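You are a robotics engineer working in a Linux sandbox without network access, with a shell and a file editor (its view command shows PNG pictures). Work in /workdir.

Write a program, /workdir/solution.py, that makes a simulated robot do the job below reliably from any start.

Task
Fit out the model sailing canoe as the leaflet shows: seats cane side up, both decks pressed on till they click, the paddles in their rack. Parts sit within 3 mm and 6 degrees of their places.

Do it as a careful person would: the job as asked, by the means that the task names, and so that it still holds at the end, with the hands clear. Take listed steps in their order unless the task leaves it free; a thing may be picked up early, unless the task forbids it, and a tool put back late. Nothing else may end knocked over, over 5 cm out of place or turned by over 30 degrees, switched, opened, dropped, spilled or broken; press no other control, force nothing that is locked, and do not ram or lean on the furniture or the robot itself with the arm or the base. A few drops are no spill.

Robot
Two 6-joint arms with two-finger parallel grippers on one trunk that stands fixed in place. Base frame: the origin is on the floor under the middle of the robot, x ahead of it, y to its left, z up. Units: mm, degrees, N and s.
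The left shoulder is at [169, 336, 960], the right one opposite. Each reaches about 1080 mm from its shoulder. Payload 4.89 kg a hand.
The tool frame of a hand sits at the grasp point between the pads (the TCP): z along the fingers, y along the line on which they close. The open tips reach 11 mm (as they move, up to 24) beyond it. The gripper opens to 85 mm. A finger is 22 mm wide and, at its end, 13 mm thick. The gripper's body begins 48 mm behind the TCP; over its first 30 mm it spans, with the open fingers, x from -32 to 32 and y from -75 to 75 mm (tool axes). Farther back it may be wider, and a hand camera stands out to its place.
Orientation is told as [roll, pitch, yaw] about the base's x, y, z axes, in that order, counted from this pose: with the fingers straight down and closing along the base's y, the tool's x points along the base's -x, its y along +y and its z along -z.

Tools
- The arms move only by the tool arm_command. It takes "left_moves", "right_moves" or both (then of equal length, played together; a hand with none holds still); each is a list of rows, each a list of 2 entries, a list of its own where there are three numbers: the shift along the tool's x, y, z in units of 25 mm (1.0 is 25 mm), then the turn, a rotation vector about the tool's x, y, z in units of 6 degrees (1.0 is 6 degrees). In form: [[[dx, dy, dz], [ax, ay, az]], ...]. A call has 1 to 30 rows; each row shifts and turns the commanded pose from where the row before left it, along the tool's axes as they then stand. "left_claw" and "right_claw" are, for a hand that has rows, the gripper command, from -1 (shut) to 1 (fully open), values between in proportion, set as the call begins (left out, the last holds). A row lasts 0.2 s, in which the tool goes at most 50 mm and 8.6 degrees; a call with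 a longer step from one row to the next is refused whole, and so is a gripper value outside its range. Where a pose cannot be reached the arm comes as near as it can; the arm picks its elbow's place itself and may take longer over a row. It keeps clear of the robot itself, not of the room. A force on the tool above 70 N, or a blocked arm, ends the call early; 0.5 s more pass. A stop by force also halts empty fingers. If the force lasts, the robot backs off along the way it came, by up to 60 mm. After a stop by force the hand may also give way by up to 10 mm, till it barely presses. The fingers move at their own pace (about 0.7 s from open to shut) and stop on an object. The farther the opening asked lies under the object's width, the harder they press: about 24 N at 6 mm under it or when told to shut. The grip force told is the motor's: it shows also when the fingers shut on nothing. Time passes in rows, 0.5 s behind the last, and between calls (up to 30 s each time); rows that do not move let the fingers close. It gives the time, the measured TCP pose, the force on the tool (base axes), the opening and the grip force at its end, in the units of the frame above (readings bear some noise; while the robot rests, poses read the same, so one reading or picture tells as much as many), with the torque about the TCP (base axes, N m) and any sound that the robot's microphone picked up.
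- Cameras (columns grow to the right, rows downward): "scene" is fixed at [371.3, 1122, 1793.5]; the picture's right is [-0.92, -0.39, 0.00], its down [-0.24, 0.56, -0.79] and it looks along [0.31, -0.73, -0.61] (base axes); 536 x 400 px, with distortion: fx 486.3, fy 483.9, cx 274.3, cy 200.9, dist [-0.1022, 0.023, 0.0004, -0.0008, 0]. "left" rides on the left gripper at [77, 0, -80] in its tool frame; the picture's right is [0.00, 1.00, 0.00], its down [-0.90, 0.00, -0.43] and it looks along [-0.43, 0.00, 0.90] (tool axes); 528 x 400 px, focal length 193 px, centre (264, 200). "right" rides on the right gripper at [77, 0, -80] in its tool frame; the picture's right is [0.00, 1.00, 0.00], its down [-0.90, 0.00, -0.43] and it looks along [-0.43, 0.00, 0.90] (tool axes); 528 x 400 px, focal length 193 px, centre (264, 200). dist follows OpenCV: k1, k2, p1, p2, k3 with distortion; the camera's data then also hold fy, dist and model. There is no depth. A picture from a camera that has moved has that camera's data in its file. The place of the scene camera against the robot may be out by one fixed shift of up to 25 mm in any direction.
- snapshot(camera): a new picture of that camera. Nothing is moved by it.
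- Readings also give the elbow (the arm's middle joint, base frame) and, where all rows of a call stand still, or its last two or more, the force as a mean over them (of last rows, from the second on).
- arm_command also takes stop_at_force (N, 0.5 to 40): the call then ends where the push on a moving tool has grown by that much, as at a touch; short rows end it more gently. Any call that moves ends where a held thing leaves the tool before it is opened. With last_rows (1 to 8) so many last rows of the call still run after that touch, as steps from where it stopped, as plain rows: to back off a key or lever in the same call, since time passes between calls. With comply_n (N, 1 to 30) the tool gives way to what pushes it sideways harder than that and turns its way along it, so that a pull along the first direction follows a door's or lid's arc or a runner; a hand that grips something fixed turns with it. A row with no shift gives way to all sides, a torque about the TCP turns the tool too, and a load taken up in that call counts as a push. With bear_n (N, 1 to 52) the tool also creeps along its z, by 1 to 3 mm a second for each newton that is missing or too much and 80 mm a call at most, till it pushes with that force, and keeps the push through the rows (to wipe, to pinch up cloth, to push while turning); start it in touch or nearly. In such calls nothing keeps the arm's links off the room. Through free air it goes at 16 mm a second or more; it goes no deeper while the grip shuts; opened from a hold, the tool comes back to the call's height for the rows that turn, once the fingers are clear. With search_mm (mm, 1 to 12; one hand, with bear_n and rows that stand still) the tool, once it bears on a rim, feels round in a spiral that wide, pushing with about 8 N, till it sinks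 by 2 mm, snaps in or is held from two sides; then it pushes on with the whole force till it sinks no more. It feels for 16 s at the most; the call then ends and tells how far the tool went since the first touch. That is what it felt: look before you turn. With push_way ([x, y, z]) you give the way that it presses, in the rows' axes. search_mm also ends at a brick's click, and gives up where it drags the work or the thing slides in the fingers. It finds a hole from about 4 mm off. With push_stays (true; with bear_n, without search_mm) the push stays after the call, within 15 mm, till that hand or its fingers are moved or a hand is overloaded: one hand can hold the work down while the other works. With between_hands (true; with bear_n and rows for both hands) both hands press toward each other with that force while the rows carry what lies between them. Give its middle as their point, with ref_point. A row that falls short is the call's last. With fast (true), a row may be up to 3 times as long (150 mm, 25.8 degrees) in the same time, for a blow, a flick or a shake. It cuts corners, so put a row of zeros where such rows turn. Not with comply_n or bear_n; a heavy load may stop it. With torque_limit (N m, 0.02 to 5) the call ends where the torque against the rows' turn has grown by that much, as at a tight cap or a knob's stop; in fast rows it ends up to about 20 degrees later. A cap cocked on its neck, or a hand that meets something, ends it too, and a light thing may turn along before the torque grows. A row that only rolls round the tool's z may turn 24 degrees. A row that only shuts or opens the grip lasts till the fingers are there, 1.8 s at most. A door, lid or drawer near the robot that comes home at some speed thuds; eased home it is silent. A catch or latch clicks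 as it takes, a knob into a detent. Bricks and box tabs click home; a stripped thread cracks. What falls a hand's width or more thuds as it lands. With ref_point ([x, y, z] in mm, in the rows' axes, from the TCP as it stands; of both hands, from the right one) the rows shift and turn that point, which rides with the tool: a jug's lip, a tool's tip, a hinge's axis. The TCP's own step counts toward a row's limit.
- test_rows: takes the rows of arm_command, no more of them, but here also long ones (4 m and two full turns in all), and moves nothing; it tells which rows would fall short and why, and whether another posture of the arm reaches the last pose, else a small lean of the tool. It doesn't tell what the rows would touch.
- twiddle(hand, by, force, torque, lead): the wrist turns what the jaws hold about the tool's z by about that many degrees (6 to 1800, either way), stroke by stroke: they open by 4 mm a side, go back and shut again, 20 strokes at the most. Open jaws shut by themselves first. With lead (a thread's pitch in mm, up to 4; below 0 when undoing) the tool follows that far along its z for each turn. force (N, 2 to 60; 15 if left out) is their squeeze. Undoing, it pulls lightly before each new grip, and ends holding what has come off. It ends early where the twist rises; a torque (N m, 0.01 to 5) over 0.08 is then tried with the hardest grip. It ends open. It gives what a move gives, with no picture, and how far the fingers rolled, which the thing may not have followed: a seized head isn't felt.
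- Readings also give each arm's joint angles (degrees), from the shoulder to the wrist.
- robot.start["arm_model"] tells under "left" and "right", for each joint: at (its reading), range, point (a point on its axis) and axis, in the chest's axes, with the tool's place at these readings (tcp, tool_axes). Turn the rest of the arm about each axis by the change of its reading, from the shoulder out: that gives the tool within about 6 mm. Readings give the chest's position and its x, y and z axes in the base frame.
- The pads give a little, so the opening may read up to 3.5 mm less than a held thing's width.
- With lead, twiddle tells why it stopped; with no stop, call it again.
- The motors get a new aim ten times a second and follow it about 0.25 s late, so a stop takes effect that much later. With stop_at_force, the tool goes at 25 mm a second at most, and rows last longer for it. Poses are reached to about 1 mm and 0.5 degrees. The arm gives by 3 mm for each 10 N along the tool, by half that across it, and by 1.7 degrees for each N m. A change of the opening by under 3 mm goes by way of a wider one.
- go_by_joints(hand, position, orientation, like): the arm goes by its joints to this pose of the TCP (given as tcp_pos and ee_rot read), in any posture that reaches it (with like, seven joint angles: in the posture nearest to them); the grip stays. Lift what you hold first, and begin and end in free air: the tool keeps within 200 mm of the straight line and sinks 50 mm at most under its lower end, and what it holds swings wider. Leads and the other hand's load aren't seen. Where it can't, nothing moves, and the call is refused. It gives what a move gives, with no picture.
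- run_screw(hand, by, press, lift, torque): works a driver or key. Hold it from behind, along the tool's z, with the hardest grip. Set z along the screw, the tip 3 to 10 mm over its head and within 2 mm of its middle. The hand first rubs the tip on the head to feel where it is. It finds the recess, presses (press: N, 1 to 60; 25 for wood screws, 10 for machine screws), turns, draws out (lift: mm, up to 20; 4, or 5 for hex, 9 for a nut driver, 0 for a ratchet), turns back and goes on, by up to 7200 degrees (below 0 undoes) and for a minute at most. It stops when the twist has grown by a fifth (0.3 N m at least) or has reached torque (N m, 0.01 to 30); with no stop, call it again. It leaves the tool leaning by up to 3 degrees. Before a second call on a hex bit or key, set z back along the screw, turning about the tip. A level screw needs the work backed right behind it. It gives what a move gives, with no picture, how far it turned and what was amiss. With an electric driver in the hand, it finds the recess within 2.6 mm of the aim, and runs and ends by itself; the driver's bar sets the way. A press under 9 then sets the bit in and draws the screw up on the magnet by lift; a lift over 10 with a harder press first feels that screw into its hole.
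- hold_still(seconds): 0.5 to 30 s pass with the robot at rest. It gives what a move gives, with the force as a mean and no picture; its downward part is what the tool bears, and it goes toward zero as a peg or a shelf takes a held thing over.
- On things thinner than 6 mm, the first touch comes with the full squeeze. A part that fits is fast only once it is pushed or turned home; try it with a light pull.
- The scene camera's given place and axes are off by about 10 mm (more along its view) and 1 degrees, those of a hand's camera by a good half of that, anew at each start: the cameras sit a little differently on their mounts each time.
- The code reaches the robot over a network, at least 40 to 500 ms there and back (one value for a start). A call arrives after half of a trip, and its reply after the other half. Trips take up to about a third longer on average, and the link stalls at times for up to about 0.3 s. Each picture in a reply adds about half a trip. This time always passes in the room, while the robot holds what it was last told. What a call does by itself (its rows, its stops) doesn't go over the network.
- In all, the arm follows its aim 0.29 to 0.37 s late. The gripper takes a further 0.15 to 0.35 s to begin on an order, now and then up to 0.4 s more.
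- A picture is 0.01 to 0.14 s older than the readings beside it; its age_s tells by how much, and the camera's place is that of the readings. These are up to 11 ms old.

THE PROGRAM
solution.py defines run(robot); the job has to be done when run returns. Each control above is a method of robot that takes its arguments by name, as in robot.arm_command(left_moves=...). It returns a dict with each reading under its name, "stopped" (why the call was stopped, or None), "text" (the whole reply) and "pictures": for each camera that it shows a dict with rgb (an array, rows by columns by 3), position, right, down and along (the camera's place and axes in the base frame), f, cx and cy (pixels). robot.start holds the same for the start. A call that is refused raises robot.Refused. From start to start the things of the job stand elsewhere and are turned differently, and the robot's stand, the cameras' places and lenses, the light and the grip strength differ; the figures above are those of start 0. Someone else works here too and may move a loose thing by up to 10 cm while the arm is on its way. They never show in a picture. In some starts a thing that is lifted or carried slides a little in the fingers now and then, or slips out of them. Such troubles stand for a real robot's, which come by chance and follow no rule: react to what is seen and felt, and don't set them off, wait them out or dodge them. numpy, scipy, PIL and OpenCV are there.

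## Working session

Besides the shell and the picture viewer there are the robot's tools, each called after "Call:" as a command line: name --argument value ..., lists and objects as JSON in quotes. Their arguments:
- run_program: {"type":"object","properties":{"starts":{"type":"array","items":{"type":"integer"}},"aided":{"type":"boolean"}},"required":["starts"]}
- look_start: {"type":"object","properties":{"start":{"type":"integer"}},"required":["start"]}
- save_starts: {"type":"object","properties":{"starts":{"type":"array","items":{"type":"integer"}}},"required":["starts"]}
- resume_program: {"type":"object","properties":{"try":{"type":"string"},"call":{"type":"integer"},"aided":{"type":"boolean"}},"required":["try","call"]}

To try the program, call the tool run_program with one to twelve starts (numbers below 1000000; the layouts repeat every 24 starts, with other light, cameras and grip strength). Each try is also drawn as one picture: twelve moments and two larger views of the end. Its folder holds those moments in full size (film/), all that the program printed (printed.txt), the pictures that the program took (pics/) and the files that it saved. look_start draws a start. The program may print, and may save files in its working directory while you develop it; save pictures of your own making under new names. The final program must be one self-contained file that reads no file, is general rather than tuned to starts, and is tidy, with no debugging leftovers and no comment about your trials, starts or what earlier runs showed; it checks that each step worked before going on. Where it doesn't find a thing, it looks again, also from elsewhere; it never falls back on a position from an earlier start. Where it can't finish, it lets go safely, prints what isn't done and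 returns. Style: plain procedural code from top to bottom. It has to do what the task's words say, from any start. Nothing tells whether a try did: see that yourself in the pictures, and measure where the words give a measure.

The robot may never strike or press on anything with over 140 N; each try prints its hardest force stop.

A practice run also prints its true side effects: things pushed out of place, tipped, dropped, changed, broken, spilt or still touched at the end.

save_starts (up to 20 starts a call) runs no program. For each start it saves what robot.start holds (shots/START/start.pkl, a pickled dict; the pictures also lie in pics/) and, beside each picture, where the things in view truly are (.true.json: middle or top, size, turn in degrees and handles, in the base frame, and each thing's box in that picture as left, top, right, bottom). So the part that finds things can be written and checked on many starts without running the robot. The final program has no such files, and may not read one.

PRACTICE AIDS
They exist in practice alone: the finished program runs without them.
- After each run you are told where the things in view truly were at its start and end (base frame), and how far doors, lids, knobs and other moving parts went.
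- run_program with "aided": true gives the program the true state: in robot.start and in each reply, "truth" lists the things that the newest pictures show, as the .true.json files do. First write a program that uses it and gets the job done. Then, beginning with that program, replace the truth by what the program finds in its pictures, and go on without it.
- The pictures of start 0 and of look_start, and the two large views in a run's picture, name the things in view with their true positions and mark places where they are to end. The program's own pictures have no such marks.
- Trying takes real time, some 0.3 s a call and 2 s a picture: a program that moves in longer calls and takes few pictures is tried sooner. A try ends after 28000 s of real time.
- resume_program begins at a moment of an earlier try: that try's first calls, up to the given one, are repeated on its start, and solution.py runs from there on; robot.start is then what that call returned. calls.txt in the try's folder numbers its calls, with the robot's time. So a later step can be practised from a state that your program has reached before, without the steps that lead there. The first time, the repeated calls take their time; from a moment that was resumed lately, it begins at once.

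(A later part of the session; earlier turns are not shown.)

```bash
cd /workdir; cat src/c_vision.py
```

```text
# ---------------------------------------------------------------- pictures

# Paint, then mean and spread of lightness, red over green and green over blue: logarithms, against the table.
PALETTE = [
    ("table", (-0.1, 0.0, 0.0), (0.25, 0.018, 0.028)),
    ("tan", (0.12, 0.17, 0.42), (0.14, 0.035, 0.1)),
    ("tan", (-0.15, 0.14, 0.28), (0.26, 0.04, 0.08)),
    ("tan", (0.2, 0.08, 0.42), (0.14, 0.04, 0.1)),
    ("tan", (0.0, 0.18, 0.6), (0.15, 0.04, 0.12)),
    ("brown", (-1.35, 0.3, 0.12), (0.3, 0.14, 0.14)),
    ("brown", (-0.85, 0.41, 0.24), (0.22, 0.06, 0.06)),
    ("brown", (-0.6, 0.27, 0.09), (0.22, 0.06, 0.045)),
    ("brown", (-0.15, 0.13, 0.02), (0.22, 0.04, 0.025)),
    ("brass", (-0.3, 0.24, 0.85), (0.35, 0.08, 0.2)),
    ("brass", (-1.5, 0.53, 1.0), (0.3, 0.08, 0.3)),
    ("blue", (-0.38, -0.21, -0.25), (0.28, 0.045, 0.045)),
    ("ash", (-0.45, 0.3, 0.42), (0.28, 0.055, 0.13)),
    ("cedar", (-0.15, 0.37, 0.47), (0.17, 0.06, 0.13)),
    ("cedar", (-0.63, 0.52, 0.65), (0.27, 0.08, 0.15)),
    ("white", (0.3, 0.05, 0.05), (0.1, 0.02, 0.035)),
    ("white", (0.1, 0.07, 0.11), (0.18, 0.02, 0.035)),
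    ("red", (-0.75, 0.9, 0.1), (0.22, 0.2, 0.1)),
    ("dark", (-1.9, 0.15, 0.05), (0.4, 0.2, 0.2)),
]


def colour_features(rgb):
    logs = np.log(cv2.GaussianBlur(rgb, (0, 0), 0.6) + 6)
    features = np.dstack([logs.mean(2), logs[..., 0] - logs[..., 1], logs[..., 1] - logs[..., 2]])
    top = features[:235].reshape(-1, 3)
    grey = top[(np.abs(top - (4.9, -0.05, 0.05)) < (0.5, 0.12, 0.12)).all(1)]
    return features - (np.median(grey, 0) if len(grey) > 2000 else (4.95, -0.05, 0.05)).astype(np.float32)


def paint_maps(rgb):
    """For each paint, how likely each pixel is to show it, from 0 to 255."""
    features = colour_features(rgb)
    maps = np.zeros((len(PAINTS), *rgb.shape[:2]), np.float32)
    for paint, mean, spread in PALETTE:
        maps[PAINTS.index(paint)] += np.exp(-(((features - np.float32(mean)) / np.float32(spread)) ** 2).sum(2) / 2)
    return np.array([np.uint8(255 * one / (one + maps[1] * (paint != "table") + 0.03)) for paint, one in zip(PAINTS, maps)])


def camera_of(world, view):
    return view["told"] @ world["mount"][view["hand"]]


def project(world, view, points):
    """Pixels of the points, and the points in the camera's frame."""
    local = moved(inverse(camera_of(world, view)), points)
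    depth = np.maximum(local[..., 2:], 1.0)
    return local[..., :2] / depth * view["f"] + view["centre"], local


def sample(image, pixels):
    flat = np.float32(pixels).reshape(-1, 2)
    padded = np.resize(flat, (len(flat) // 1000 + 1, 1000, 2)) if len(flat) else np.zeros((1, 1, 2), np.float32)
    values = cv2.remap(image, padded, None, cv2.INTER_LINEAR).reshape(-1, *image.shape[2:])
    return values[:len(flat)].reshape(*pixels.shape[:-1], *image.shape[2:])


def clear_of_hand(view, mount):
    """A mask of the pixels that the hand's own fingers leave free."""
    mask = np.ones(view["rgb"].shape[:2], np.float32)
    to_camera = inverse(view["told"] @ mount) @ view["tool"]
    for middle, half in zip(*gripper_boxes(view["gap"])):
        if middle[2] > -90:
            local = moved(to_camera, middle + (half + 0.7) * box((-1, 1), (-1, 1), (-1, 1)))
            pixels = local[:, :2] / np.maximum(local[:, 2:], 5) * view["f"] + view["centre"]
            cv2.fillConvexPoly(mask, cv2.convexHull(pixels.round().astype(np.int32)), 0)
    mask[:3], mask[-3:], mask[:, :3], mask[:, -3:] = 0, 0, 0, 0
    return mask


def in_sight(world, view, points, ignore=()):
    """Which points the view shows, with none of the known things in front of them."""
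    pixels, local = project(world, view, points)
    seen = (local[:, 2] > 20) & (sample(view["free"], pixels) > 0.99)
    eye = camera_of(world, view)[:3, 3]
    for name, pose in world["poses"].items():
        if name not in ignore and seen.any():
            seen[seen] = ~hidden_by(world["shapes"][name], pose, eye, points[seen])
    return seen


def visible_edges(world, view, name, pose):
    """The edge samples of a thing that a view shows, and which of them are on its outline."""
    shape, eye = world["shapes"][name], camera_of(world, view)[:3, 3]
    edges = shape["edges"]
    rays = unit(moved(inverse(pose), eye) - edges[:, :3])
    left, right = (rays * edges[:, 6:9]).sum(1), (rays * edges[:, 9:12]).sum(1)
    outline = (left > 0) != (right > 0)
    facing = np.minimum(left, right)
    keep = outline | (edges[:, 13] == 0) & (facing > 0.25) | (edges[:, 13] == 2) & (facing > 0.3)
    points = moved(pose, edges[keep, :3])
    keep[keep] = in_sight(world, view, points, [name]) & ~hidden_by(shape, pose, eye, points)
    edges = edges.copy()
    edges[(right > 0) & (left <= 0), 3:6] *= -1
    outward = unit(np.cross(edges[:, 3:6], rays))
    corner = (edges[:, 6:9] + edges[:, 9:12]) / (1.001 + (edges[:, 6:9] * edges[:, 9:12]).sum(1, keepdims=True))
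    edges[:, :3] += shape["bevel"] * (np.where(outline[:, None], outward, unit(corner)) - corner)
    return edges[keep], (outline | (edges[:, 13] == 2))[keep]


def match_edges(world, view, pose, edges, outline, reach):
    """Looks across each edge sample for the edge in the picture: offset in pixels, weight, pixels per mm."""
    points = moved(pose, edges[:, :3])
    pixels, local = project(world, view, points)
    along = unit(project(world, view, moved(pose, edges[:, :3] + 0.1 * edges[:, 3:6]))[0] - pixels)
    across = np.c_[-along[:, 1], along[:, 0]]
    steps = np.arange(-reach - 2, reach + 2.1, 0.5)
    spots = pixels[:, None] + steps[:, None] * across[:, None]
    colours = sum(sample(view["rgb"], spots + side * along[:, None]) for side in (-0.8, 0, 0.8)) / 3
    slope = np.linalg.norm(colours[:, 5:-3] - colours[:, 3:-5], axis=2)
    before = np.linalg.norm(colours[:, 4:-4] - colours[:, 2:-6], axis=2)
    after = np.linalg.norm(colours[:, 6:-2] - colours[:, 4:-4], axis=2)
    paint = np.zeros(spots.shape[:2])
    for index in np.unique(edges[:, 12]).astype(int):
        paint[edges[:, 12] == index] = sample(view["paints"][index], spots[edges[:, 12] == index]) / 255
    inside, outside = paint[:, :-8], paint[:, 8:]
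    belief = np.where(outline[:, None], (0.25 + 0.75 * inside) * (1 - 0.6 * outside), 0.1 + 0.3 * np.maximum(inside, outside))
    worth = (slope >= before) * (slope > after) * belief * slope / (slope + 12)
    best = (worth * np.exp(-(steps[4:-4] / reach) ** 2)).argmax(1)
    rows = np.arange(len(best))
    low, middle, high = before[rows, best], slope[rows, best], after[rows, best]
    offset = steps[4:-4][best] + 0.25 * (high - low) / np.maximum(2 * middle - low - high, 1e-6)
    lever = np.c_[across, -(across * local[:, :2]).sum(1) / local[:, 2]] * view["f"] / local[:, 2:]
    weight = worth[rows, best]
    return np.where(weight > 0, offset, 0), weight, lever @ camera_of(world, view)[:3, :3].T, points


def fit_edges(world, name, pose, views, spread, frame=None, reaches=(6, 4, 3, 2, 2), calibrate=False):
    """Moves a model till its edges meet those in the views; spread says how far it may be off along and about the frame's axes.

    With calibrate, the cameras' mounts are fitted too. Returns the pose and the share of edges that were met.
    """
    guess, hands = pose, list(world["mount"]) if calibrate else []
    frame = shift(*pose[:3, 3]) if frame is None else frame
    in_frame = np.kron(np.eye(2), frame[:3, :3].T)
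    in_frame[:3, 3:] = frame[:3, :3].T @ np.radians(np.cross(np.eye(3), frame[:3, 3] - pose[:3, 3])).T
    stiffness = in_frame.T @ np.diag(1 / np.square(spread)) @ in_frame
    mount_stiffness = 1 / np.square([10, 10, 10, 1, 1, 1])
    for reach in reaches:
        rows, offsets, weights, outlines = [], [], [], []
        for view in views:
            edges, outline = visible_edges(world, view, name, pose)
            offset, weight, lever, points = match_edges(world, view, pose, edges, outline, reach)
            row = np.zeros((len(points), 6 + 6 * len(hands)))
            row[:, :6] = np.c_[lever, np.radians(np.cross(points - pose[:3, 3], lever))]
            if calibrate:
                camera, column = camera_of(world, view), 6 + 6 * hands.index(view["hand"])
                row[:, column:column + 6] = -np.c_[lever @ camera[:3, :3],
                                                   np.radians(np.cross(points - camera[:3, 3], lever)) @ camera[:3, :3]]
            rows.append(row), offsets.append(offset), weights.append(weight), outlines.append(outline)
        rows, offsets, weights = np.vstack(rows), np.concatenate(offsets), np.concatenate(weights)
        prior = np.zeros((rows.shape[1],) * 2)
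        prior[:6, :6] = stiffness
        prior[6:, 6:] = np.diag(np.tile(mount_stiffness, len(hands)))
        drift = np.concatenate([difference(pose, guess), *(difference(world["mount"][hand], np.eye(4)) for hand in hands)])
        step = np.zeros(len(drift))
        for scale in (reach / 2, reach / 3, reach / 4, reach / 5):
            weighted = rows.T * weights / (1 + ((offsets - rows @ step) / scale) ** 2)
            step = np.linalg.solve(weighted @ rows + prior, weighted @ offsets - prior @ drift)
        pose = nudged(pose, step[:6])
        for index, hand in enumerate(hands, 1):
            world["mount"][hand] = world["mount"][hand] @ nudged(np.eye(4), step[6 * index:6 * index + 6])
    met = (np.exp(-((offsets - rows @ step) / 0.8) ** 2) * np.minimum(weights / 0.15, 1))[np.concatenate(outlines)]
    return pose, met.sum() / (len(met) + 5)


def colour_evidence(world, name, view, behind):
    """Paint maps running from -128 to 127, and 0 where the hand or one of the known things may be in the way."""
    mask = np.int8(view["free"])
    for other, pose in world["poses"].items():
        if other != name and other not in behind:
            shape = world["shapes"][other]
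            pixels, local = project(world, view, moved(pose, shape["corners"]))
            for solid in shape["solids"]:
                if local[solid, 2].min() > 5:
                    outline = cv2.convexHull(pixels[solid].round().astype(np.int32))
                    cv2.fillConvexPoly(mask, outline, 0)
                    cv2.polylines(mask, [outline], True, 0, 2)
    return mask * (view["paints"] - 128).view(np.int8), mask


def colour_scores(world, name, poses, views, evidence):
    """How well each pose covers the thing's paint and leaves none of it just outside: 1 at best."""
    if len(poses) > 500:
        return np.concatenate([colour_scores(world, name, half, views, evidence) for half in np.array_split(poses, 2)])
    faces, edges = world["shapes"][name]["few faces"], world["shapes"][name]["few edges"]
    points = np.vstack([faces[:, :3], halo_of(edges)])
    points, paints = np.float32(np.c_[points, np.ones(len(points))].T), np.r_[faces[:, 7], edges[:, 12]].astype(int)
    middles = poses[:, :3] @ np.r_[world["shapes"][name]["middle"], 1]
    total, seen = np.zeros(len(poses)), np.zeros(len(poses))
    for view, (maps, mask) in zip(views, evidence):
        pixels, local = project(world, view, middles)
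        margin = world["shapes"][name]["radius"] * view["f"] / np.maximum(local[:, 2:], 1)
        shown = (np.abs(pixels - view["centre"]) < view["centre"] + margin).all(1) & (local[:, 2] > 20)
        relative = inverse(camera_of(world, view)) @ poses[shown]
        eyes = -np.einsum("nji,nj->ni", relative[:, :3, :3], relative[:, :3, 3])
        area = np.maximum(eyes @ faces[:, 3:6].T - (faces[:, :3] * faces[:, 3:6]).sum(1), 0)
        left, right = (eyes @ normal.T > (edges[:, :3] * normal).sum(1) for normal in (edges[:, 6:9], edges[:, 9:12]))
        halo = left != right
        weights = np.c_[area * (0.65 / (area.sum(1, keepdims=True) + 1e-6)), halo * (-0.35 / (halo.sum(1, keepdims=True) + 1e-6))]
        x, y, z = (np.float32(relative[:, axis]) @ points for axis in range(3))
        scale = np.float32(view["f"]) / np.maximum(z, 1)
        columns = np.clip(x * scale + np.float32(view["centre"][0] + 0.5), 0, mask.shape[1] - 1).astype(np.int32)
        rows = np.clip(y * scale + np.float32(view["centre"][1] + 0.5), 0, mask.shape[0] - 1).astype(np.int32)
        spots = rows * mask.shape[1] + columns
        total[shown] += (weights * maps.take(spots + paints * mask.size)).sum(1) / 127
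        seen[shown] += (np.abs(weights) * mask.take(spots)).sum(1)
    return total / (0.8 * seen + 0.2 * min(len(views), 3))


def scattered(world, poses, spread, frame=None):
    """Each pose with a random step along and about the frame's axes; without one, about the pose's own origin."""
    steps = np.tile(np.eye(4), (len(poses), 1, 1))
    frames = steps.copy()
    frames[:, :3, 3] = poses[:, :3, 3]
    frames = frames if frame is None else frame
    steps[:, :3, 3] = world["random"].normal(size=(len(poses), 3)) * spread[:3]
    steps[:, :3, :3] = Rotation.from_rotvec(world["random"].normal(size=(len(poses), 3)) * spread[3:], degrees=True).as_matrix()
    return frames @ steps @ inverse(frames) @ poses


def best_distinct(poses, scores, count, distance, angle):
    chosen, scores = [], scores.copy()
    while len(chosen) < count and np.isfinite(scores).any():
        best = poses[scores.argmax()]
        chosen.append(best)
        aligned = (poses[:, :3, :3] * best[:3, :3]).sum((1, 2)) > 1 + 2 * np.cos(np.radians(angle))
        scores[aligned & (np.linalg.norm(poses[:, :3, 3] - best[:3, 3], axis=1) < distance)] = -np.inf
    return np.array(chosen)


def seeds_on_paint(world, name, stances, views, evidence, count=4000):
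    """Random poses, each in one of the stances over the table, that put some face of the thing on a patch of its paint."""
    random, shape = world["random"], world["shapes"][name]
    paint = np.bincount(shape["few faces"][:, 7].astype(int)).argmax()
    faces = shape["few faces"][shape["few faces"][:, 7] == paint, :3]
    rays, eyes, chances = [], [], []
    for view, (maps, _) in zip(views, evidence):
        camera = camera_of(world, view)
        mask = cv2.morphologyEx(np.uint8(maps[paint] > 38), cv2.MORPH_OPEN, np.ones((2, 2)))
        _, patches, statistics, _ = cv2.connectedComponentsWithStats(mask)
        pixels = np.argwhere(mask)[:, ::-1]
        rays.append(np.c_[(pixels - view["centre"]) / view["f"], np.ones(len(pixels))] @ camera[:3, :3].T)
        eyes.append(np.tile(camera[:3, 3], (len(pixels), 1)))
        chances.append(1 / np.maximum(statistics[patches[mask > 0], cv2.CC_STAT_AREA], 0.15 * shape["radius"] ** 2))
    rays, eyes, chances = np.vstack(rays), np.vstack(eyes), np.concatenate(chances)
    rays /= np.minimum(rays[:, 2:], -0.05)
    on_table = (eyes + rays * (world["table"] - eyes[:, 2:]))[:, :2]
    chances *= ((on_table > WORK_AREA[0]) & (on_table < WORK_AREA[1] + (2 * shape["radius"], 0))).all(1)
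    if not chances.any():
        return np.zeros((0, 4, 4))
    chosen = random.choice(len(rays), count, p=chances / chances.sum())
    poses = np.tile(shift(z=world["table"]), (count, 1, 1))
    poses[:, :3, :3] = Rotation.from_euler("z", random.uniform(0, 2 * np.pi, (count, 1))).as_matrix()
    poses = poses @ random.choice(stances, count)
    spots = np.einsum("nij,nj->ni", poses[:, :3, :3], random.choice(faces, count)) + poses[:, :3, 3]
    poses[:, :2, 3] += (eyes[chosen] + rays[chosen] * (spots[:, 2:] - eyes[chosen, 2:]) - spots)[:, :2]
    return poses[((poses[:, :2, 3] > WORK_AREA[0]) & (poses[:, :2, 3] < WORK_AREA[1])).all(1)]


def refined(world, name, pose, views, evidence, spread, frame=None):
    """A find: the pose fitted by its edges, the share of edges met, and its colour score."""
    reaches = (10, 7, 4, 3, 2) if world["shapes"][name]["radius"] > 140 else (4, 3, 2, 2)
    pose, met = fit_edges(world, name, pose, views, spread, frame, reaches)
    return pose, met, colour_scores(world, name, pose[None], views, evidence)[0]


def merit(found):
    return found[1] + found[2]


def search(world, name, seeds, views, evidence, spread, frame=None, keep=(16, 4)):
    """Improves the most promising seeds by colour, then by edges, and returns the best find."""
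    if not len(seeds):
        return np.eye(4), 0.0, 0.0
    poses, scores = seeds, colour_scores(world, name, seeds, views, evidence)
    for count, scales in zip(keep, ((1, 1, 1, 0.7, 0.7, 0.5), (0.7, 0.5, 0.5, 0.35, 0.35, 0.25, 0.25, 0.15))):
        poses = best_distinct(poses, scores, count, world["shapes"][name]["radius"] / 4, 20)
        for scale in scales:
            tries = scattered(world, np.repeat(poses, 30, 0), scale * np.array(spread), frame)
            tries[::30] = poses
            scores = colour_scores(world, name, tries, views, evidence).reshape(-1, 30)
            poses, scores = tries[np.arange(len(poses)) * 30 + scores.argmax(1)], scores.max(1)
    return max((refined(world, name, pose, views, evidence, spread, frame) for pose in poses[scores >= scores.max() - 0.2]), key=merit)
```

```bash
cd /workdir; cat src/d_arms.py
```

```text
# ---------------------------------------------------------------- arms

SIDES = {"left": 1, "right": -1}
FINGERS_DOWN = np.diag([-1.0, 1.0, -1.0, 1.0])
STILL = [[0, 0, 0], [0, 0, 0]]
LONGEST_STRETCH = 811.0
LINK_RADIUS = 62.0
SAFE_ROOM = 20.0


def tool_of(world, hand):
    pose = shift(*world["reading"][hand + "_tcp_pos"])
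    pose[:3, :3] = Rotation.from_euler("xyz", world["reading"][hand + "_ee_rot"], degrees=True).as_matrix()
    return pose @ FINGERS_DOWN


def gap_of(world, hand):
    return world["reading"][hand + "_finger_gap"]


def command(world, hand, rows, gap=None, **options):
    """One call of the arm. Returns why it was stopped, or None.

    Rows count from the pose that the arm was last told, which it meets only to a millimetre or so;
    that pose is kept, and drawn toward the readings a little with each call.
    """
    if gap is not None:
        options[hand + "_claw"] = float(np.clip(gap / 42.5 - 1, -1, 1))
    world["reading"] = world["robot"].arm_command(**{hand + "_moves": rows}, **options)
    pose, tool = world["commanded"][hand], tool_of(world, hand)
    for way, angle in rows:
        pose = pose @ shift(*np.multiply(way, 25)) @ spin(np.multiply(angle, 6))
    lost = world["reading"]["stopped"] or "bear_n" in options or apart(tool, pose)[0] > 2.5
    world["commanded"][hand] = nudged(pose, difference(tool, pose) * (1 if lost else 0.25))
    return world["reading"]["stopped"]


def follow(world, hand, poses, gap=None, **options):
    """Takes the tool through the poses, a row for each. Returns whether it got to the last."""
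    for first in range(0, len(poses), 29):
        chain = [world["commanded"][hand], *poses[first:first + 29]]
        steps = [inverse(before) @ after for before, after in zip(chain, chain[1:])]
        rows = [[(step[:3, 3] / 25).tolist(), (rotation_vector(step) / 6).tolist()] for step in steps]
        stopped = command(world, hand, rows + [STILL], gap, **options)
        distance, angle = apart(tool_of(world, hand), chain[-1])
        if stopped or distance > 12 or angle > 2:
            return False
    return True


def glide(world, hand, pose, pace=5.0, gap=None, **options):
    """Moves the tool straight to a pose nearby, by pace mm a row."""
    start = world["commanded"][hand]
    step = difference(pose, start)
    count = int(max(np.linalg.norm(step[:3]), 2 * np.linalg.norm(step[3:])) / pace) + 1
    return follow(world, hand, [nudged(start, step * (row + 1) / count) for row in range(count)], gap, **options)


def settle(world, hand, pose, point):
    """Approaches the pose anew till a point that rides with the tool is right over its place."""
    for attempt in range(10):
        miss = (moved(tool_of(world, hand), point) - moved(pose, point))[:2]
        off = np.abs(miss) > 0.25 + 0.02 * attempt
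        if not off.any() or not follow(world, hand, [shift(*-1.5 * np.sign(miss) * off) @ pose, pose]):
            break


def bear_down(world, hand, force, rows, **options):
    """Lets the tool sink till it bears with that force. Returns whether a click was heard."""
    command(world, hand, [STILL] * rows, bear_n=force, push_way=(-tool_of(world, hand)[2, :3]).tolist(), **options)
    return any(sound in line for line in world["reading"]["text"].splitlines() if "heard" in line for sound in ("snap", "click"))


def posture(world, hand, poses):
    """For tool poses: the arm's stretch, its swivel at the shoulder, the wrist's roll, and points along its links."""
    base = world["chest"] + (60, 420 * SIDES[hand], 0)
    along = poses[:, :3, 2]
    wrist = poses[:, :3, 3] - 242 * along - base
    swivel = np.arctan2(wrist[:, 1], wrist[:, 0]) + SIDES[hand] * np.arcsin(134 / np.maximum(np.hypot(wrist[:, 0], wrist[:, 1]), 140))
    across = np.c_[-np.sin(swivel), np.cos(swivel), 0 * swivel]
    ahead = unit(np.cross(along, across))
    knuckle = wrist - 100 * ahead
    forearm = knuckle + 134 * SIDES[hand] * across
    stretch = np.linalg.norm(forearm, axis=1, keepdims=True)
    elbow = 0.52 * forearm + np.cross(unit(forearm), across) * np.sqrt(np.maximum(425 ** 2 - (0.52 * stretch) ** 2, 0))
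    roll = np.arctan2(-(poses[:, :3, 1] * ahead).sum(1), (poses[:, :3, 1] * np.cross(ahead, along)).sum(1))
    links = [a + (b - a) * share for a, b, count in ((wrist + 45 * along, knuckle, 1), (wrist, knuckle, 2), (knuckle, forearm, 3), (forearm, elbow, 8))
             for share in np.arange(count) / count]
    return stretch[:, 0], np.degrees(swivel), np.degrees(roll), base + np.stack(links, 1)


def strain(world, hand, poses):
    """How near the poses are to the limits of the arm: 0 where they are easy, infinite out of reach."""
    stretch, _, roll, _ = posture(world, hand, poses)
    lean = np.degrees(np.arccos(np.clip(-poses[:, 2, 2], -1, 1)))
    cost = (np.maximum(stretch - 760, 0) / 40) ** 2 + (np.maximum(np.abs(roll) - 110, 0) / 60) ** 2 + (lean / 60) ** 2
    return np.where((stretch < LONGEST_STRETCH) & (stretch > 230) & (np.abs(roll) < 170) & (lean < 68), cost, np.inf)


def obstacles_of(points):
    """The points, highest first, and a tree to search those that stand tall."""
    points = np.float32(points[np.argsort(-points[:, 2])])
    return np.ascontiguousarray(points.T), cKDTree(points[points[:, 2] > TABLE_HEIGHT + 30])


def obstacles(world, ignore=(), cloud="coarse cloud"):
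    clouds = [moved(pose, world["shapes"][name][cloud]) for name, pose in world["poses"].items() if name not in ignore]
    return obstacles_of(np.vstack([np.zeros((0, 3)), *clouds]))


@functools.lru_cache(maxsize=None)
def hand_boxes(gap):
    """The boxes of a hand, with a margin round all but the fingers."""
    middles, halves = gripper_boxes(gap)
    return np.float32(middles), np.float32(halves + 2.0 * (middles[:, 2:] < -20) + 3.0 * (middles[:, 2:] < -70))


def lowest(poses, gap, load=None):
    """The height of the lowest corner of the hand or its load, at each tool pose."""
    middles, halves = hand_boxes(gap)
    heights = (poses[:, 2, :3] @ middles.T - np.abs(poses[:, 2, :3]) @ halves.T).min(1)
    if load:
        heights = np.minimum(heights, (poses[:, 2, :3] @ moved(load[1], load[0]["corners"]).T).min(1))
    return poses[:, 2, 3] + heights


def arm_room(world, hand, poses, scene):
    """How far the links of the arm keep from the obstacles and the table, at each tool pose."""
    links = posture(world, hand, poses)[3]
    return np.minimum(scene[1].query(links, distance_upper_bound=LINK_RADIUS + 50)[0], links[..., 2] - world["table"]).min(1) - LINK_RADIUS


def within(points, low, high):
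    """Which of the points, given as rows of x, y and z, lie in a box."""
    return ((points > np.float32(low)[:, None]) & (points < np.float32(high)[:, None])).all(0)


def hand_room(pose, gap, scene, load=None, room=35.0):
    """How far a hand and its load, a shape and its pose in the tool, keep from the obstacles; no more than room."""
    points = scene[0][:, scene[0][2] > lowest(pose[None], gap, load)[0] - room]
    points = np.float32(pose[:3, :3].T) @ (points - np.float32(pose[:3, 3:]))
    if load:
        corners = moved(load[1], load[0]["corners"])
        near = points[:, within(points, corners.min(0) - room, corners.max(0) + room)].T
        room = min(room, -depth_in(load[0], moved(inverse(load[1]), near)).max(initial=-room))
    middles, halves = hand_boxes(gap)
    for group in (middles[:, 2] > -20, (middles[:, 2] <= -20) & (middles[:, 2] > -70), middles[:, 2] <= -70):
        near = points[:, within(points, (middles - halves)[group].min(0) - room, (middles + halves)[group].max(0) + room)]
        beyond = np.maximum(np.abs(near - middles[group, :, None]) - halves[group, :, None], 0)
        room = min(room, np.sqrt((beyond ** 2).sum(1).min(initial=room ** 2)))
    return room


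def open_room(world, hand, poses, gap, scene, load=None):
    """The room that the arm's links have, and that the hand has above whatever may lie about on the table."""
    return np.minimum(arm_room(world, hand, poses, scene), np.maximum(lowest(poses, gap, load) - world["table"] - 25, 2))


def poses_of(states):
    """Tool poses for rows of x, y, z, lean about x and y, and yaw."""
    states = np.array(states, float).reshape(-1, 6)
    poses = np.tile(np.eye(4), (len(states), 1, 1))
    poses[:, :3, 3] = states[:, :3]
    poses[:, :3, :3] = (Rotation.from_rotvec(states[:, 3:] * (1, 1, 0), degrees=True)
                        * Rotation.from_rotvec(states[:, 3:] * (0, 0, 1), degrees=True)).as_matrix()
    return poses @ FINGERS_DOWN


def state_of(world, hand, pose):
    """The row for a tool pose; its yaw counts as the wrist turns, so that paths between rows pass no stop."""
    lean = unit(np.array([pose[1, 2], -pose[0, 2], 0])) * np.degrees(np.arccos(np.clip(-pose[2, 2], -1, 1)))
    yaw = heading(spin(-lean) @ pose @ FINGERS_DOWN)
    _, swivel, roll, _ = posture(world, hand, pose[None])
    return np.r_[pose[:3, 3], lean[:2], yaw + 360 * np.round((swivel[0] + roll[0] - yaw) / 360)]


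def detours(world, start, end):
    """Corner points of paths from start to end, the plain ones first."""
    yield [start, end]
    random = world["random"]
    for attempt in range(400):
        wildness = attempt / 100
        top = max(start[2], end[2]) + random.uniform(-10, 40 + 12 * min(attempt, 15))
        corners = [start, end]
        for place, (one, other) in enumerate(((start, end), (end, start)), 1):
            corner = one + (other - one) * random.uniform(0, min(0.2 + wildness, 0.6)) * (attempt > 8)
            corner[:2] += wildness * np.array([-abs(random.normal(0, 120)), random.normal(0, 60)])
            corner[2] = one[2] + (top - one[2]) * (1 if attempt % 3 == 0 else random.uniform(0.4, 1))
            corner[4] -= min(wildness, 1) * random.uniform(0, 25)
            corners.insert(place, corner)
        yield corners


def route(world, hand, target, gap):
    """Poses, a row apart, that lead to the target within reach and clear of everything; None if none is found."""
    ends = np.array([tool_of(world, hand), target])
    load = load_of(world, hand)
    scene = obstacles(world, [world["held"]["name"]] if load else [])
    at_start, at_end = np.minimum(open_room(world, hand, ends, gap, scene, load), [hand_room(pose, gap, scene, load) for pose in ends])
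    for attempt, corners in enumerate(detours(world, *(state_of(world, hand, pose) for pose in ends))):
        counts = [int(max(np.linalg.norm((b - a)[:3]) / 5, np.linalg.norm((b - a)[3:]) / 1.3)) + 1 for a, b in zip(corners, corners[1:])]
        poses = poses_of(np.vstack([np.linspace(a, b, count + 1)[1:] for a, b, count in zip(corners, corners[1:], counts)]))
        steps = np.arange(len(poses))
        needed = np.clip(np.minimum(at_start + 0.6 * steps, at_end + 0.6 * steps[::-1]) - 2.5, 0.5, max(SAFE_ROOM - attempt / 15, 6))
        rooms = open_room(world, hand, poses, gap, scene, load)
        if (rooms < needed).any() or not np.isfinite(strain(world, hand, poses[2:])).all():
            continue
        for index in world["random"].permutation(steps[::2]):
            rooms[index] = hand_room(poses[index], gap, scene, load, min(rooms[index], 35))
            if rooms[index] < needed[index]:
                break
        else:
            return paced(poses, rooms, np.cumsum(counts) - 1)
    return None


def paced(poses, rooms, corners):
    """Thins out a path so that the arm goes the faster the more room it has, and slows down for the corners."""
    rows, index = [], -1
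    for corner in corners:
        while index < corner:
            stride = int(np.clip(rooms[max(index, 0):index + 8].min() / 4, 1, 7))
            while apart(poses[min(index + stride, corner)], poses[max(index, 0)])[1] > (6.6 if index >= 0 else 4):
                stride -= 1
            index = min(index + min(stride, max(3, (corner - index + 1) // 2)), corner)
            rows.append(poses[index])
    return rows


def load_of(world, hand):
    held = world["held"]
    return (world["shapes"][held["name"]], held["pose"]) if held and held["hand"] == hand else None


def parking(hand):
    return shift(400, 600 * SIDES[hand], 1080) @ FINGERS_DOWN


def travel(world, hand, target, gap=None):
    """Takes a hand to the target through free air, with the other one out of the way. Returns whether it arrived."""
    other = "right" if hand == "left" else "left"
    for mover, goal, opening in ((other, parking(other), None), (hand, target, gap)):
        if mover == hand or apart(tool_of(world, mover), goal)[0] > 60:
            path = route(world, mover, goal, opening or gap_of(world, mover))
            if path is None or not follow(world, mover, path, opening):
                return False
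    return True
```

```bash
cd /workdir; cat src/e_finding.py
```

```text
# ---------------------------------------------------------------- finding things

CAMERA = shift(77, 0, -80) @ turn("y", -25.5) @ turn("z", 90)
LEVEL = np.array([6, 6, 0.5, 0.3, 0.3, 6])
ANY_WAY = np.array([4, 4, 4, 9, 9, 7])
UPRIGHT = np.array([1.5, 1.5, 1, 3, 3, 4])
HULL_SPREAD = np.array([10, 10, 3, 0.03, 0.03, 3])


def look(world, hand):
    """A new picture from a hand's camera, with all that is needed to measure in it."""
    picture = world["robot"].snapshot(camera=hand)["pictures"][hand]
    told = shift(*picture["position"])
    told[:3, :3] = Rotation.from_matrix(np.c_[picture["right"], picture["down"], picture["along"]]).as_matrix()
    view = {"hand": hand, "rgb": np.float32(picture["rgb"]), "told": told, "tool": tool_of(world, hand),
            "gap": gap_of(world, hand), "f": picture["f"], "centre": np.array([picture["cx"], picture["cy"]]) - 0.5}
    view["paints"], view["free"] = paint_maps(view["rgb"]), clear_of_hand(view, world["mount"][hand])
    if world["held"]:
        world["poses"][world["held"]["name"]] = tool_of(world, world["held"]["hand"]) @ world["held"]["pose"]
    return view


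def overview(world, yaw=0):
    """Pictures of the whole table from above."""
    return [look(world, hand) for hand, side in SIDES.items() for x, y in ((730, 420), (880, 420), (880, 140), (730, 140))
            if travel(world, hand, poses_of([x, y * side, 1030, 0, -12, yaw * side])[0])]


def cheapest(options, further_cost):
    """Of options (cost, choice), the choice whose cost is least with its further cost added, and that cost."""
    best, least = None, np.inf
    for cost, choice in sorted(options, key=lambda option: option[0]):
        if cost >= least:
            break
        cost += further_cost(choice)
        if cost < least:
            best, least = choice, cost
    return best, least


def viewpoint(world, name, views):
    """A hand and a pose for it from which a thing is well seen, from another side than in the views."""
    shape, scene = world["shapes"][name], obstacles(world)
    middle, points = moved(world["poses"][name], shape["middle"]), moved(world["poses"][name], shape["few faces"][::5, :3])
    earlier = [unit(middle - camera_of(world, view)[:3, 3]) for view in views]
    options = []
    for hand, side in SIDES.items():
        away = unit(middle[:2] - (60, 420 * side))
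        yaw, lean, farther = np.array(list(itertools.product(range(0, 360, 30), (0, 16, 32), (1, 1.3, 1.7)))).T
        poses = poses_of(np.c_[np.zeros((len(yaw), 3)), lean * away[1], -lean * away[0], yaw])
        rays = poses[:, :3, :3] @ unit(np.array([-0.35, 0, 1]))
        poses[:, :3, 3] = middle - rays * farther[:, None] * (125 + 0.8 * shape["radius"]) - poses[:, :3, :3] @ CAMERA[:3, 3]
        tool = tool_of(world, hand)
        costs = (strain(world, hand, poses) / 2 + 2 * (farther - 1) + 8 * (rays[:, 2] + 0.85) ** 2
                 + np.linalg.norm(poses[:, :3, 3] - tool[:3, 3], axis=1) / 1000 + (1 - poses[:, :3, 0] @ tool[:3, 0]) / 8
                 + sum(12 * np.maximum(rays @ ray - 0.75, 0) for ray in earlier))
        roomy = open_room(world, hand, poses, gap_of(world, hand), scene) > SAFE_ROOM
        options += [(cost, (hand, pose)) for cost, pose in zip(costs[roomy], poses[roomy])]

    def hindrance(choice):
        hand, pose = choice
        if hand_room(pose, gap_of(world, hand), scene, room=SAFE_ROOM) < SAFE_ROOM - 1:
            return np.inf
        eye = (pose @ CAMERA)[:3, 3]
        return 4 * np.any([hidden_by(world["shapes"][other], place, eye, points)
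                           for other, place in world["poses"].items() if other != name], axis=0).mean()

    return cheapest(options, hindrance)[0]


def close_views(world, name, count=2):
    views = []
    for _ in range(count):
        choice = viewpoint(world, name, views)
        if choice and travel(world, *choice):
            views.append(look(world, choice[0]))
    return views


def spread_of(name):
    return ANY_WAY if name in PLANKS else UPRIGHT if name in IN_BLOCK else 2 * LEVEL if name == "leaflet" else LEVEL


def convincing(found):
    return merit(found) > 0.95 and min(found[1:]) > 0.2


def evidence_for(world, name, views):
    """Colour evidence in which the things that this one may lie on or stand in count as its background."""
    behind = ["rest", "block"]
    if world["held"] and world["held"]["name"] == name:
        behind = list(world["poses"])
    elif name != "hull" and over_hull(world, name):
        behind = ["hull", *world["fitted"]]
    return [colour_evidence(world, name, view, behind) for view in views]


def over_hull(world, name):
    poses = world["poses"]
    return name in poses and (np.abs(moved(inverse(poses["hull"]), poses[name][:3, 3])[:2] - (20, 0)) < (75, 200)).all()


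def levelled(pose):
    return shift(*pose[:3, 3]) @ turn("z", heading(pose))


def find_near(world, name, pose, views):
    """Searches the views for a thing close to a pose. It is taken to have stayed there, and a plank to lie level,
    unless another pose fits the pictures clearly better."""
    evidence, spread, radius = evidence_for(world, name, views), spread_of(name), world["shapes"][name]["radius"]
    seeds = np.array([*scattered(world, np.tile(pose, (60, 1, 1)), spread), *(pose @ turn("z", angle) for angle in range(0, 360, 12)),
                      *(pose @ shift(x) for x in np.linspace(-0.4, 0.4, 17) * radius)])
    found = refined(world, name, pose, views, evidence, spread / 2)
    other = search(world, name, seeds, views, evidence, spread, keep=(5, 3))
    if merit(other) > merit(found) + (0.15 if name in IN_BLOCK else 0.04):
        found = other
    if name in PLANKS:
        seeds = np.array([shift(z=z) @ levelled(found[0]) for z in (-3, 0, 3)])
        level = search(world, name, seeds, views, evidence, [2, 2, 3, 0.2, 0.2, 3], keep=(1, 1))
        if merit(level) > merit(found) - (0.2 if name == "yoke" else 0.06):
            found = level
    return found


def find(world, name, views):
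    """Searches the views for a thing anywhere on the table."""
    evidence = evidence_for(world, name, views)
    stances = np.array([shift(z=z) for z in ((4, 4, 4, 12, 20) if name in PLANKS else (0,))])
    seeds = seeds_on_paint(world, name, stances, views, evidence)
    if name == "leaflet":
        seeds = seeds[seeds[:, 0, 0] > 0.6]
    return find_near(world, name, search(world, name, seeds, views, evidence, spread_of(name))[0], views)


def find_tall_parts(world, views):
    """The tall parts stand in the block; they also tell which way round it is."""
    names = [name for name in IN_BLOCK if name not in world["poses"]]
    evidence = evidence_for(world, "block", views)
    blocks = [world["poses"]["block"] @ turn("z", angle) for angle in (0, 180)]
    scores = np.array([colour_scores(world, name, blocks @ IN_BLOCK[name], views, evidence) for name in names]).reshape(-1, 2)
    way = scores.sum(0).argmax()
    world["poses"]["block"] = blocks[way]
    world["poses"].update({name: blocks[way] @ IN_BLOCK[name] for name, score in zip(names, scores[:, way]) if score > 0})


def socket_darkness(world, name, views):
    """How much darker the middle of a deck's knob is than its rim, as a logarithm."""
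    ring = moved(world["poses"][name], prism(np.vstack([circle(0, 0, 1.0, 8), circle(0, 0, 5.0, 8)]), [24]))
    ratios = []
    for view in views:
        if in_sight(world, view, ring, [name]).all():
            light = sample(view["rgb"], project(world, view, ring)[0]).sum(1)
            ratios.append(np.log(np.median(light[8:]) / (light[:8].mean() + 1)))
    return float(np.mean(ratios)) if ratios else 0.0


def tell_decks_apart(world, views):
    """The stern deck is the one with a socket in its knob."""
    poses = world["poses"]
    if all(name in poses and name not in world["fitted"] for name in DECKS):
        if socket_darkness(world, "bow deck", views) > socket_darkness(world, "stern deck", views):
            poses["bow deck"], poses["stern deck"] = poses["stern deck"], poses["bow deck"]


def find_things(world, views):
    """Keeps the loose things that the views show where they were, and searches for all others."""
    poses = world["poses"]
    for name in [name for name in poses if name not in ("hull", *world["fitted"], world["held"] and world["held"]["name"])]:
        found = find_near(world, name, poses[name], views)
        if convincing(found):
            poses[name] = found[0]
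        else:
            del poses[name]
    for name in ["leaflet", "rest", "block", *PLANKS[:3], *DECKS, *PLANKS[3:]]:
        if name not in poses:
            found = find(world, name, views)
            if convincing(found) or name not in PLACES and found[2] > 0.25:
                poses[name] = found[0]
        if name == "block" and name in poses:
            find_tall_parts(world, views)
    if "rest" in poses:
        poses["rest"] = find_near(world, "rest", poses["rest"], views)[0]
    tell_decks_apart(world, views)


def find_hull(world, views):
    """Finds the hull, and by close looks at it from all sides how the cameras really sit on the hands."""
    poses, before = world["poses"], world["poses"].get("hull")
    if before is not None and fit_edges(world, "hull", before, views, HULL_SPREAD / 30, reaches=(2, 2))[1] > 0.5:
        return True
    fitted = {name: inverse(before) @ poses.pop(name) for name in world["fitted"]}
    hull, met, colour = find(world, "hull", views)
    if met > 0.25 and colour > 0.2:
        hull, met = fit_edges(world, "hull", hull, views, HULL_SPREAD, reaches=(12, 9, 6, 4, 3), calibrate=before is None)
        poses["hull"] = hull
    if "hull" in poses and before is None:
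        close = [look(world, hand) for hand, side in reversed(SIDES.items())
                 for y, z, lean, yaw in ((120, 150, 0, 80), (100, 165, -25, 0), (130, 165, -20, -85), (110, 150, 0, -175))
                 if travel(world, hand, poses_of([hull[0, 3] - 15, hull[1, 3] + y * side, world["table"] + z, 0, lean, yaw * side])[0])]
        poses["hull"], met = fit_edges(world, "hull", hull, views + close, HULL_SPREAD, reaches=(9, 6, 4, 3, 2, 2), calibrate=True)
        world["table"] = poses["hull"][2, 3]
        if met < 0.5:
            del poses["hull"]
    poses.update({name: poses["hull"] @ pose for name, pose in fitted.items()})
    return "hull" in poses


def survey(world):
    """Looks over the table, if need be from other sides too, till the hull and every part are found."""
    for yaw in (0, 40, -40):
        views = overview(world, yaw)
        if find_hull(world, views):
            find_things(world, views)
            if all(name in world["poses"] for name in PLACES):
                break


def goals_of(world, name):
    support, place, _ = PLACES[name]
    return [world["poses"][support] @ place @ turn("z", angle) for angle in ((0, 180) if name in PLANKS + PADDLES else (0,))]


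def in_place(world, name, pose):
    """Whether a part was felt to go home and, at that pose, sits in its place; tall parts may lean in their holes."""
    most_distance, most_angle = (2.5, 5.5) if name in IN_BLOCK or name in DECKS else (1.8, 3)
    gaps = [apart(pose, goal) for goal in goals_of(world, name)] if name in world["put in"] else []
    return any(distance < most_distance and angle < most_angle for distance, angle in gaps)


def find_seated(world, name, views):
    """Fits a part to the views in the few ways in which it can be off once it has been put in its place."""
    goal = min(goals_of(world, name), key=lambda goal: apart(goal, world["poses"][name])[1])
    spread = [0.03, 1, 2, 0.05, 3, 1.5] if name in PLANKS else [0.1, 0.1, 2, 3, 3, 4]
    return refined(world, name, goal, views, evidence_for(world, name, views), spread, goal)


def locate(world, name):
    """Looks closely at a part; if it isn't where it was, searches the table for it. Returns the pictures that show it."""
    for attempt in range(3):
        if attempt or name not in world["poses"]:
            survey(world)
        if name not in world["poses"]:
            break
        views = close_views(world, name, 2 + attempt)
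        if not views:
            continue
        found = find_seated(world, name, views) if name in world["put in"] else None
        if not (found and convincing(found) and in_place(world, name, found[0])):
            found = find_near(world, name, world["poses"][name], views)
        if convincing(found):
            world["poses"][name] = found[0]
            return views
    return []
```

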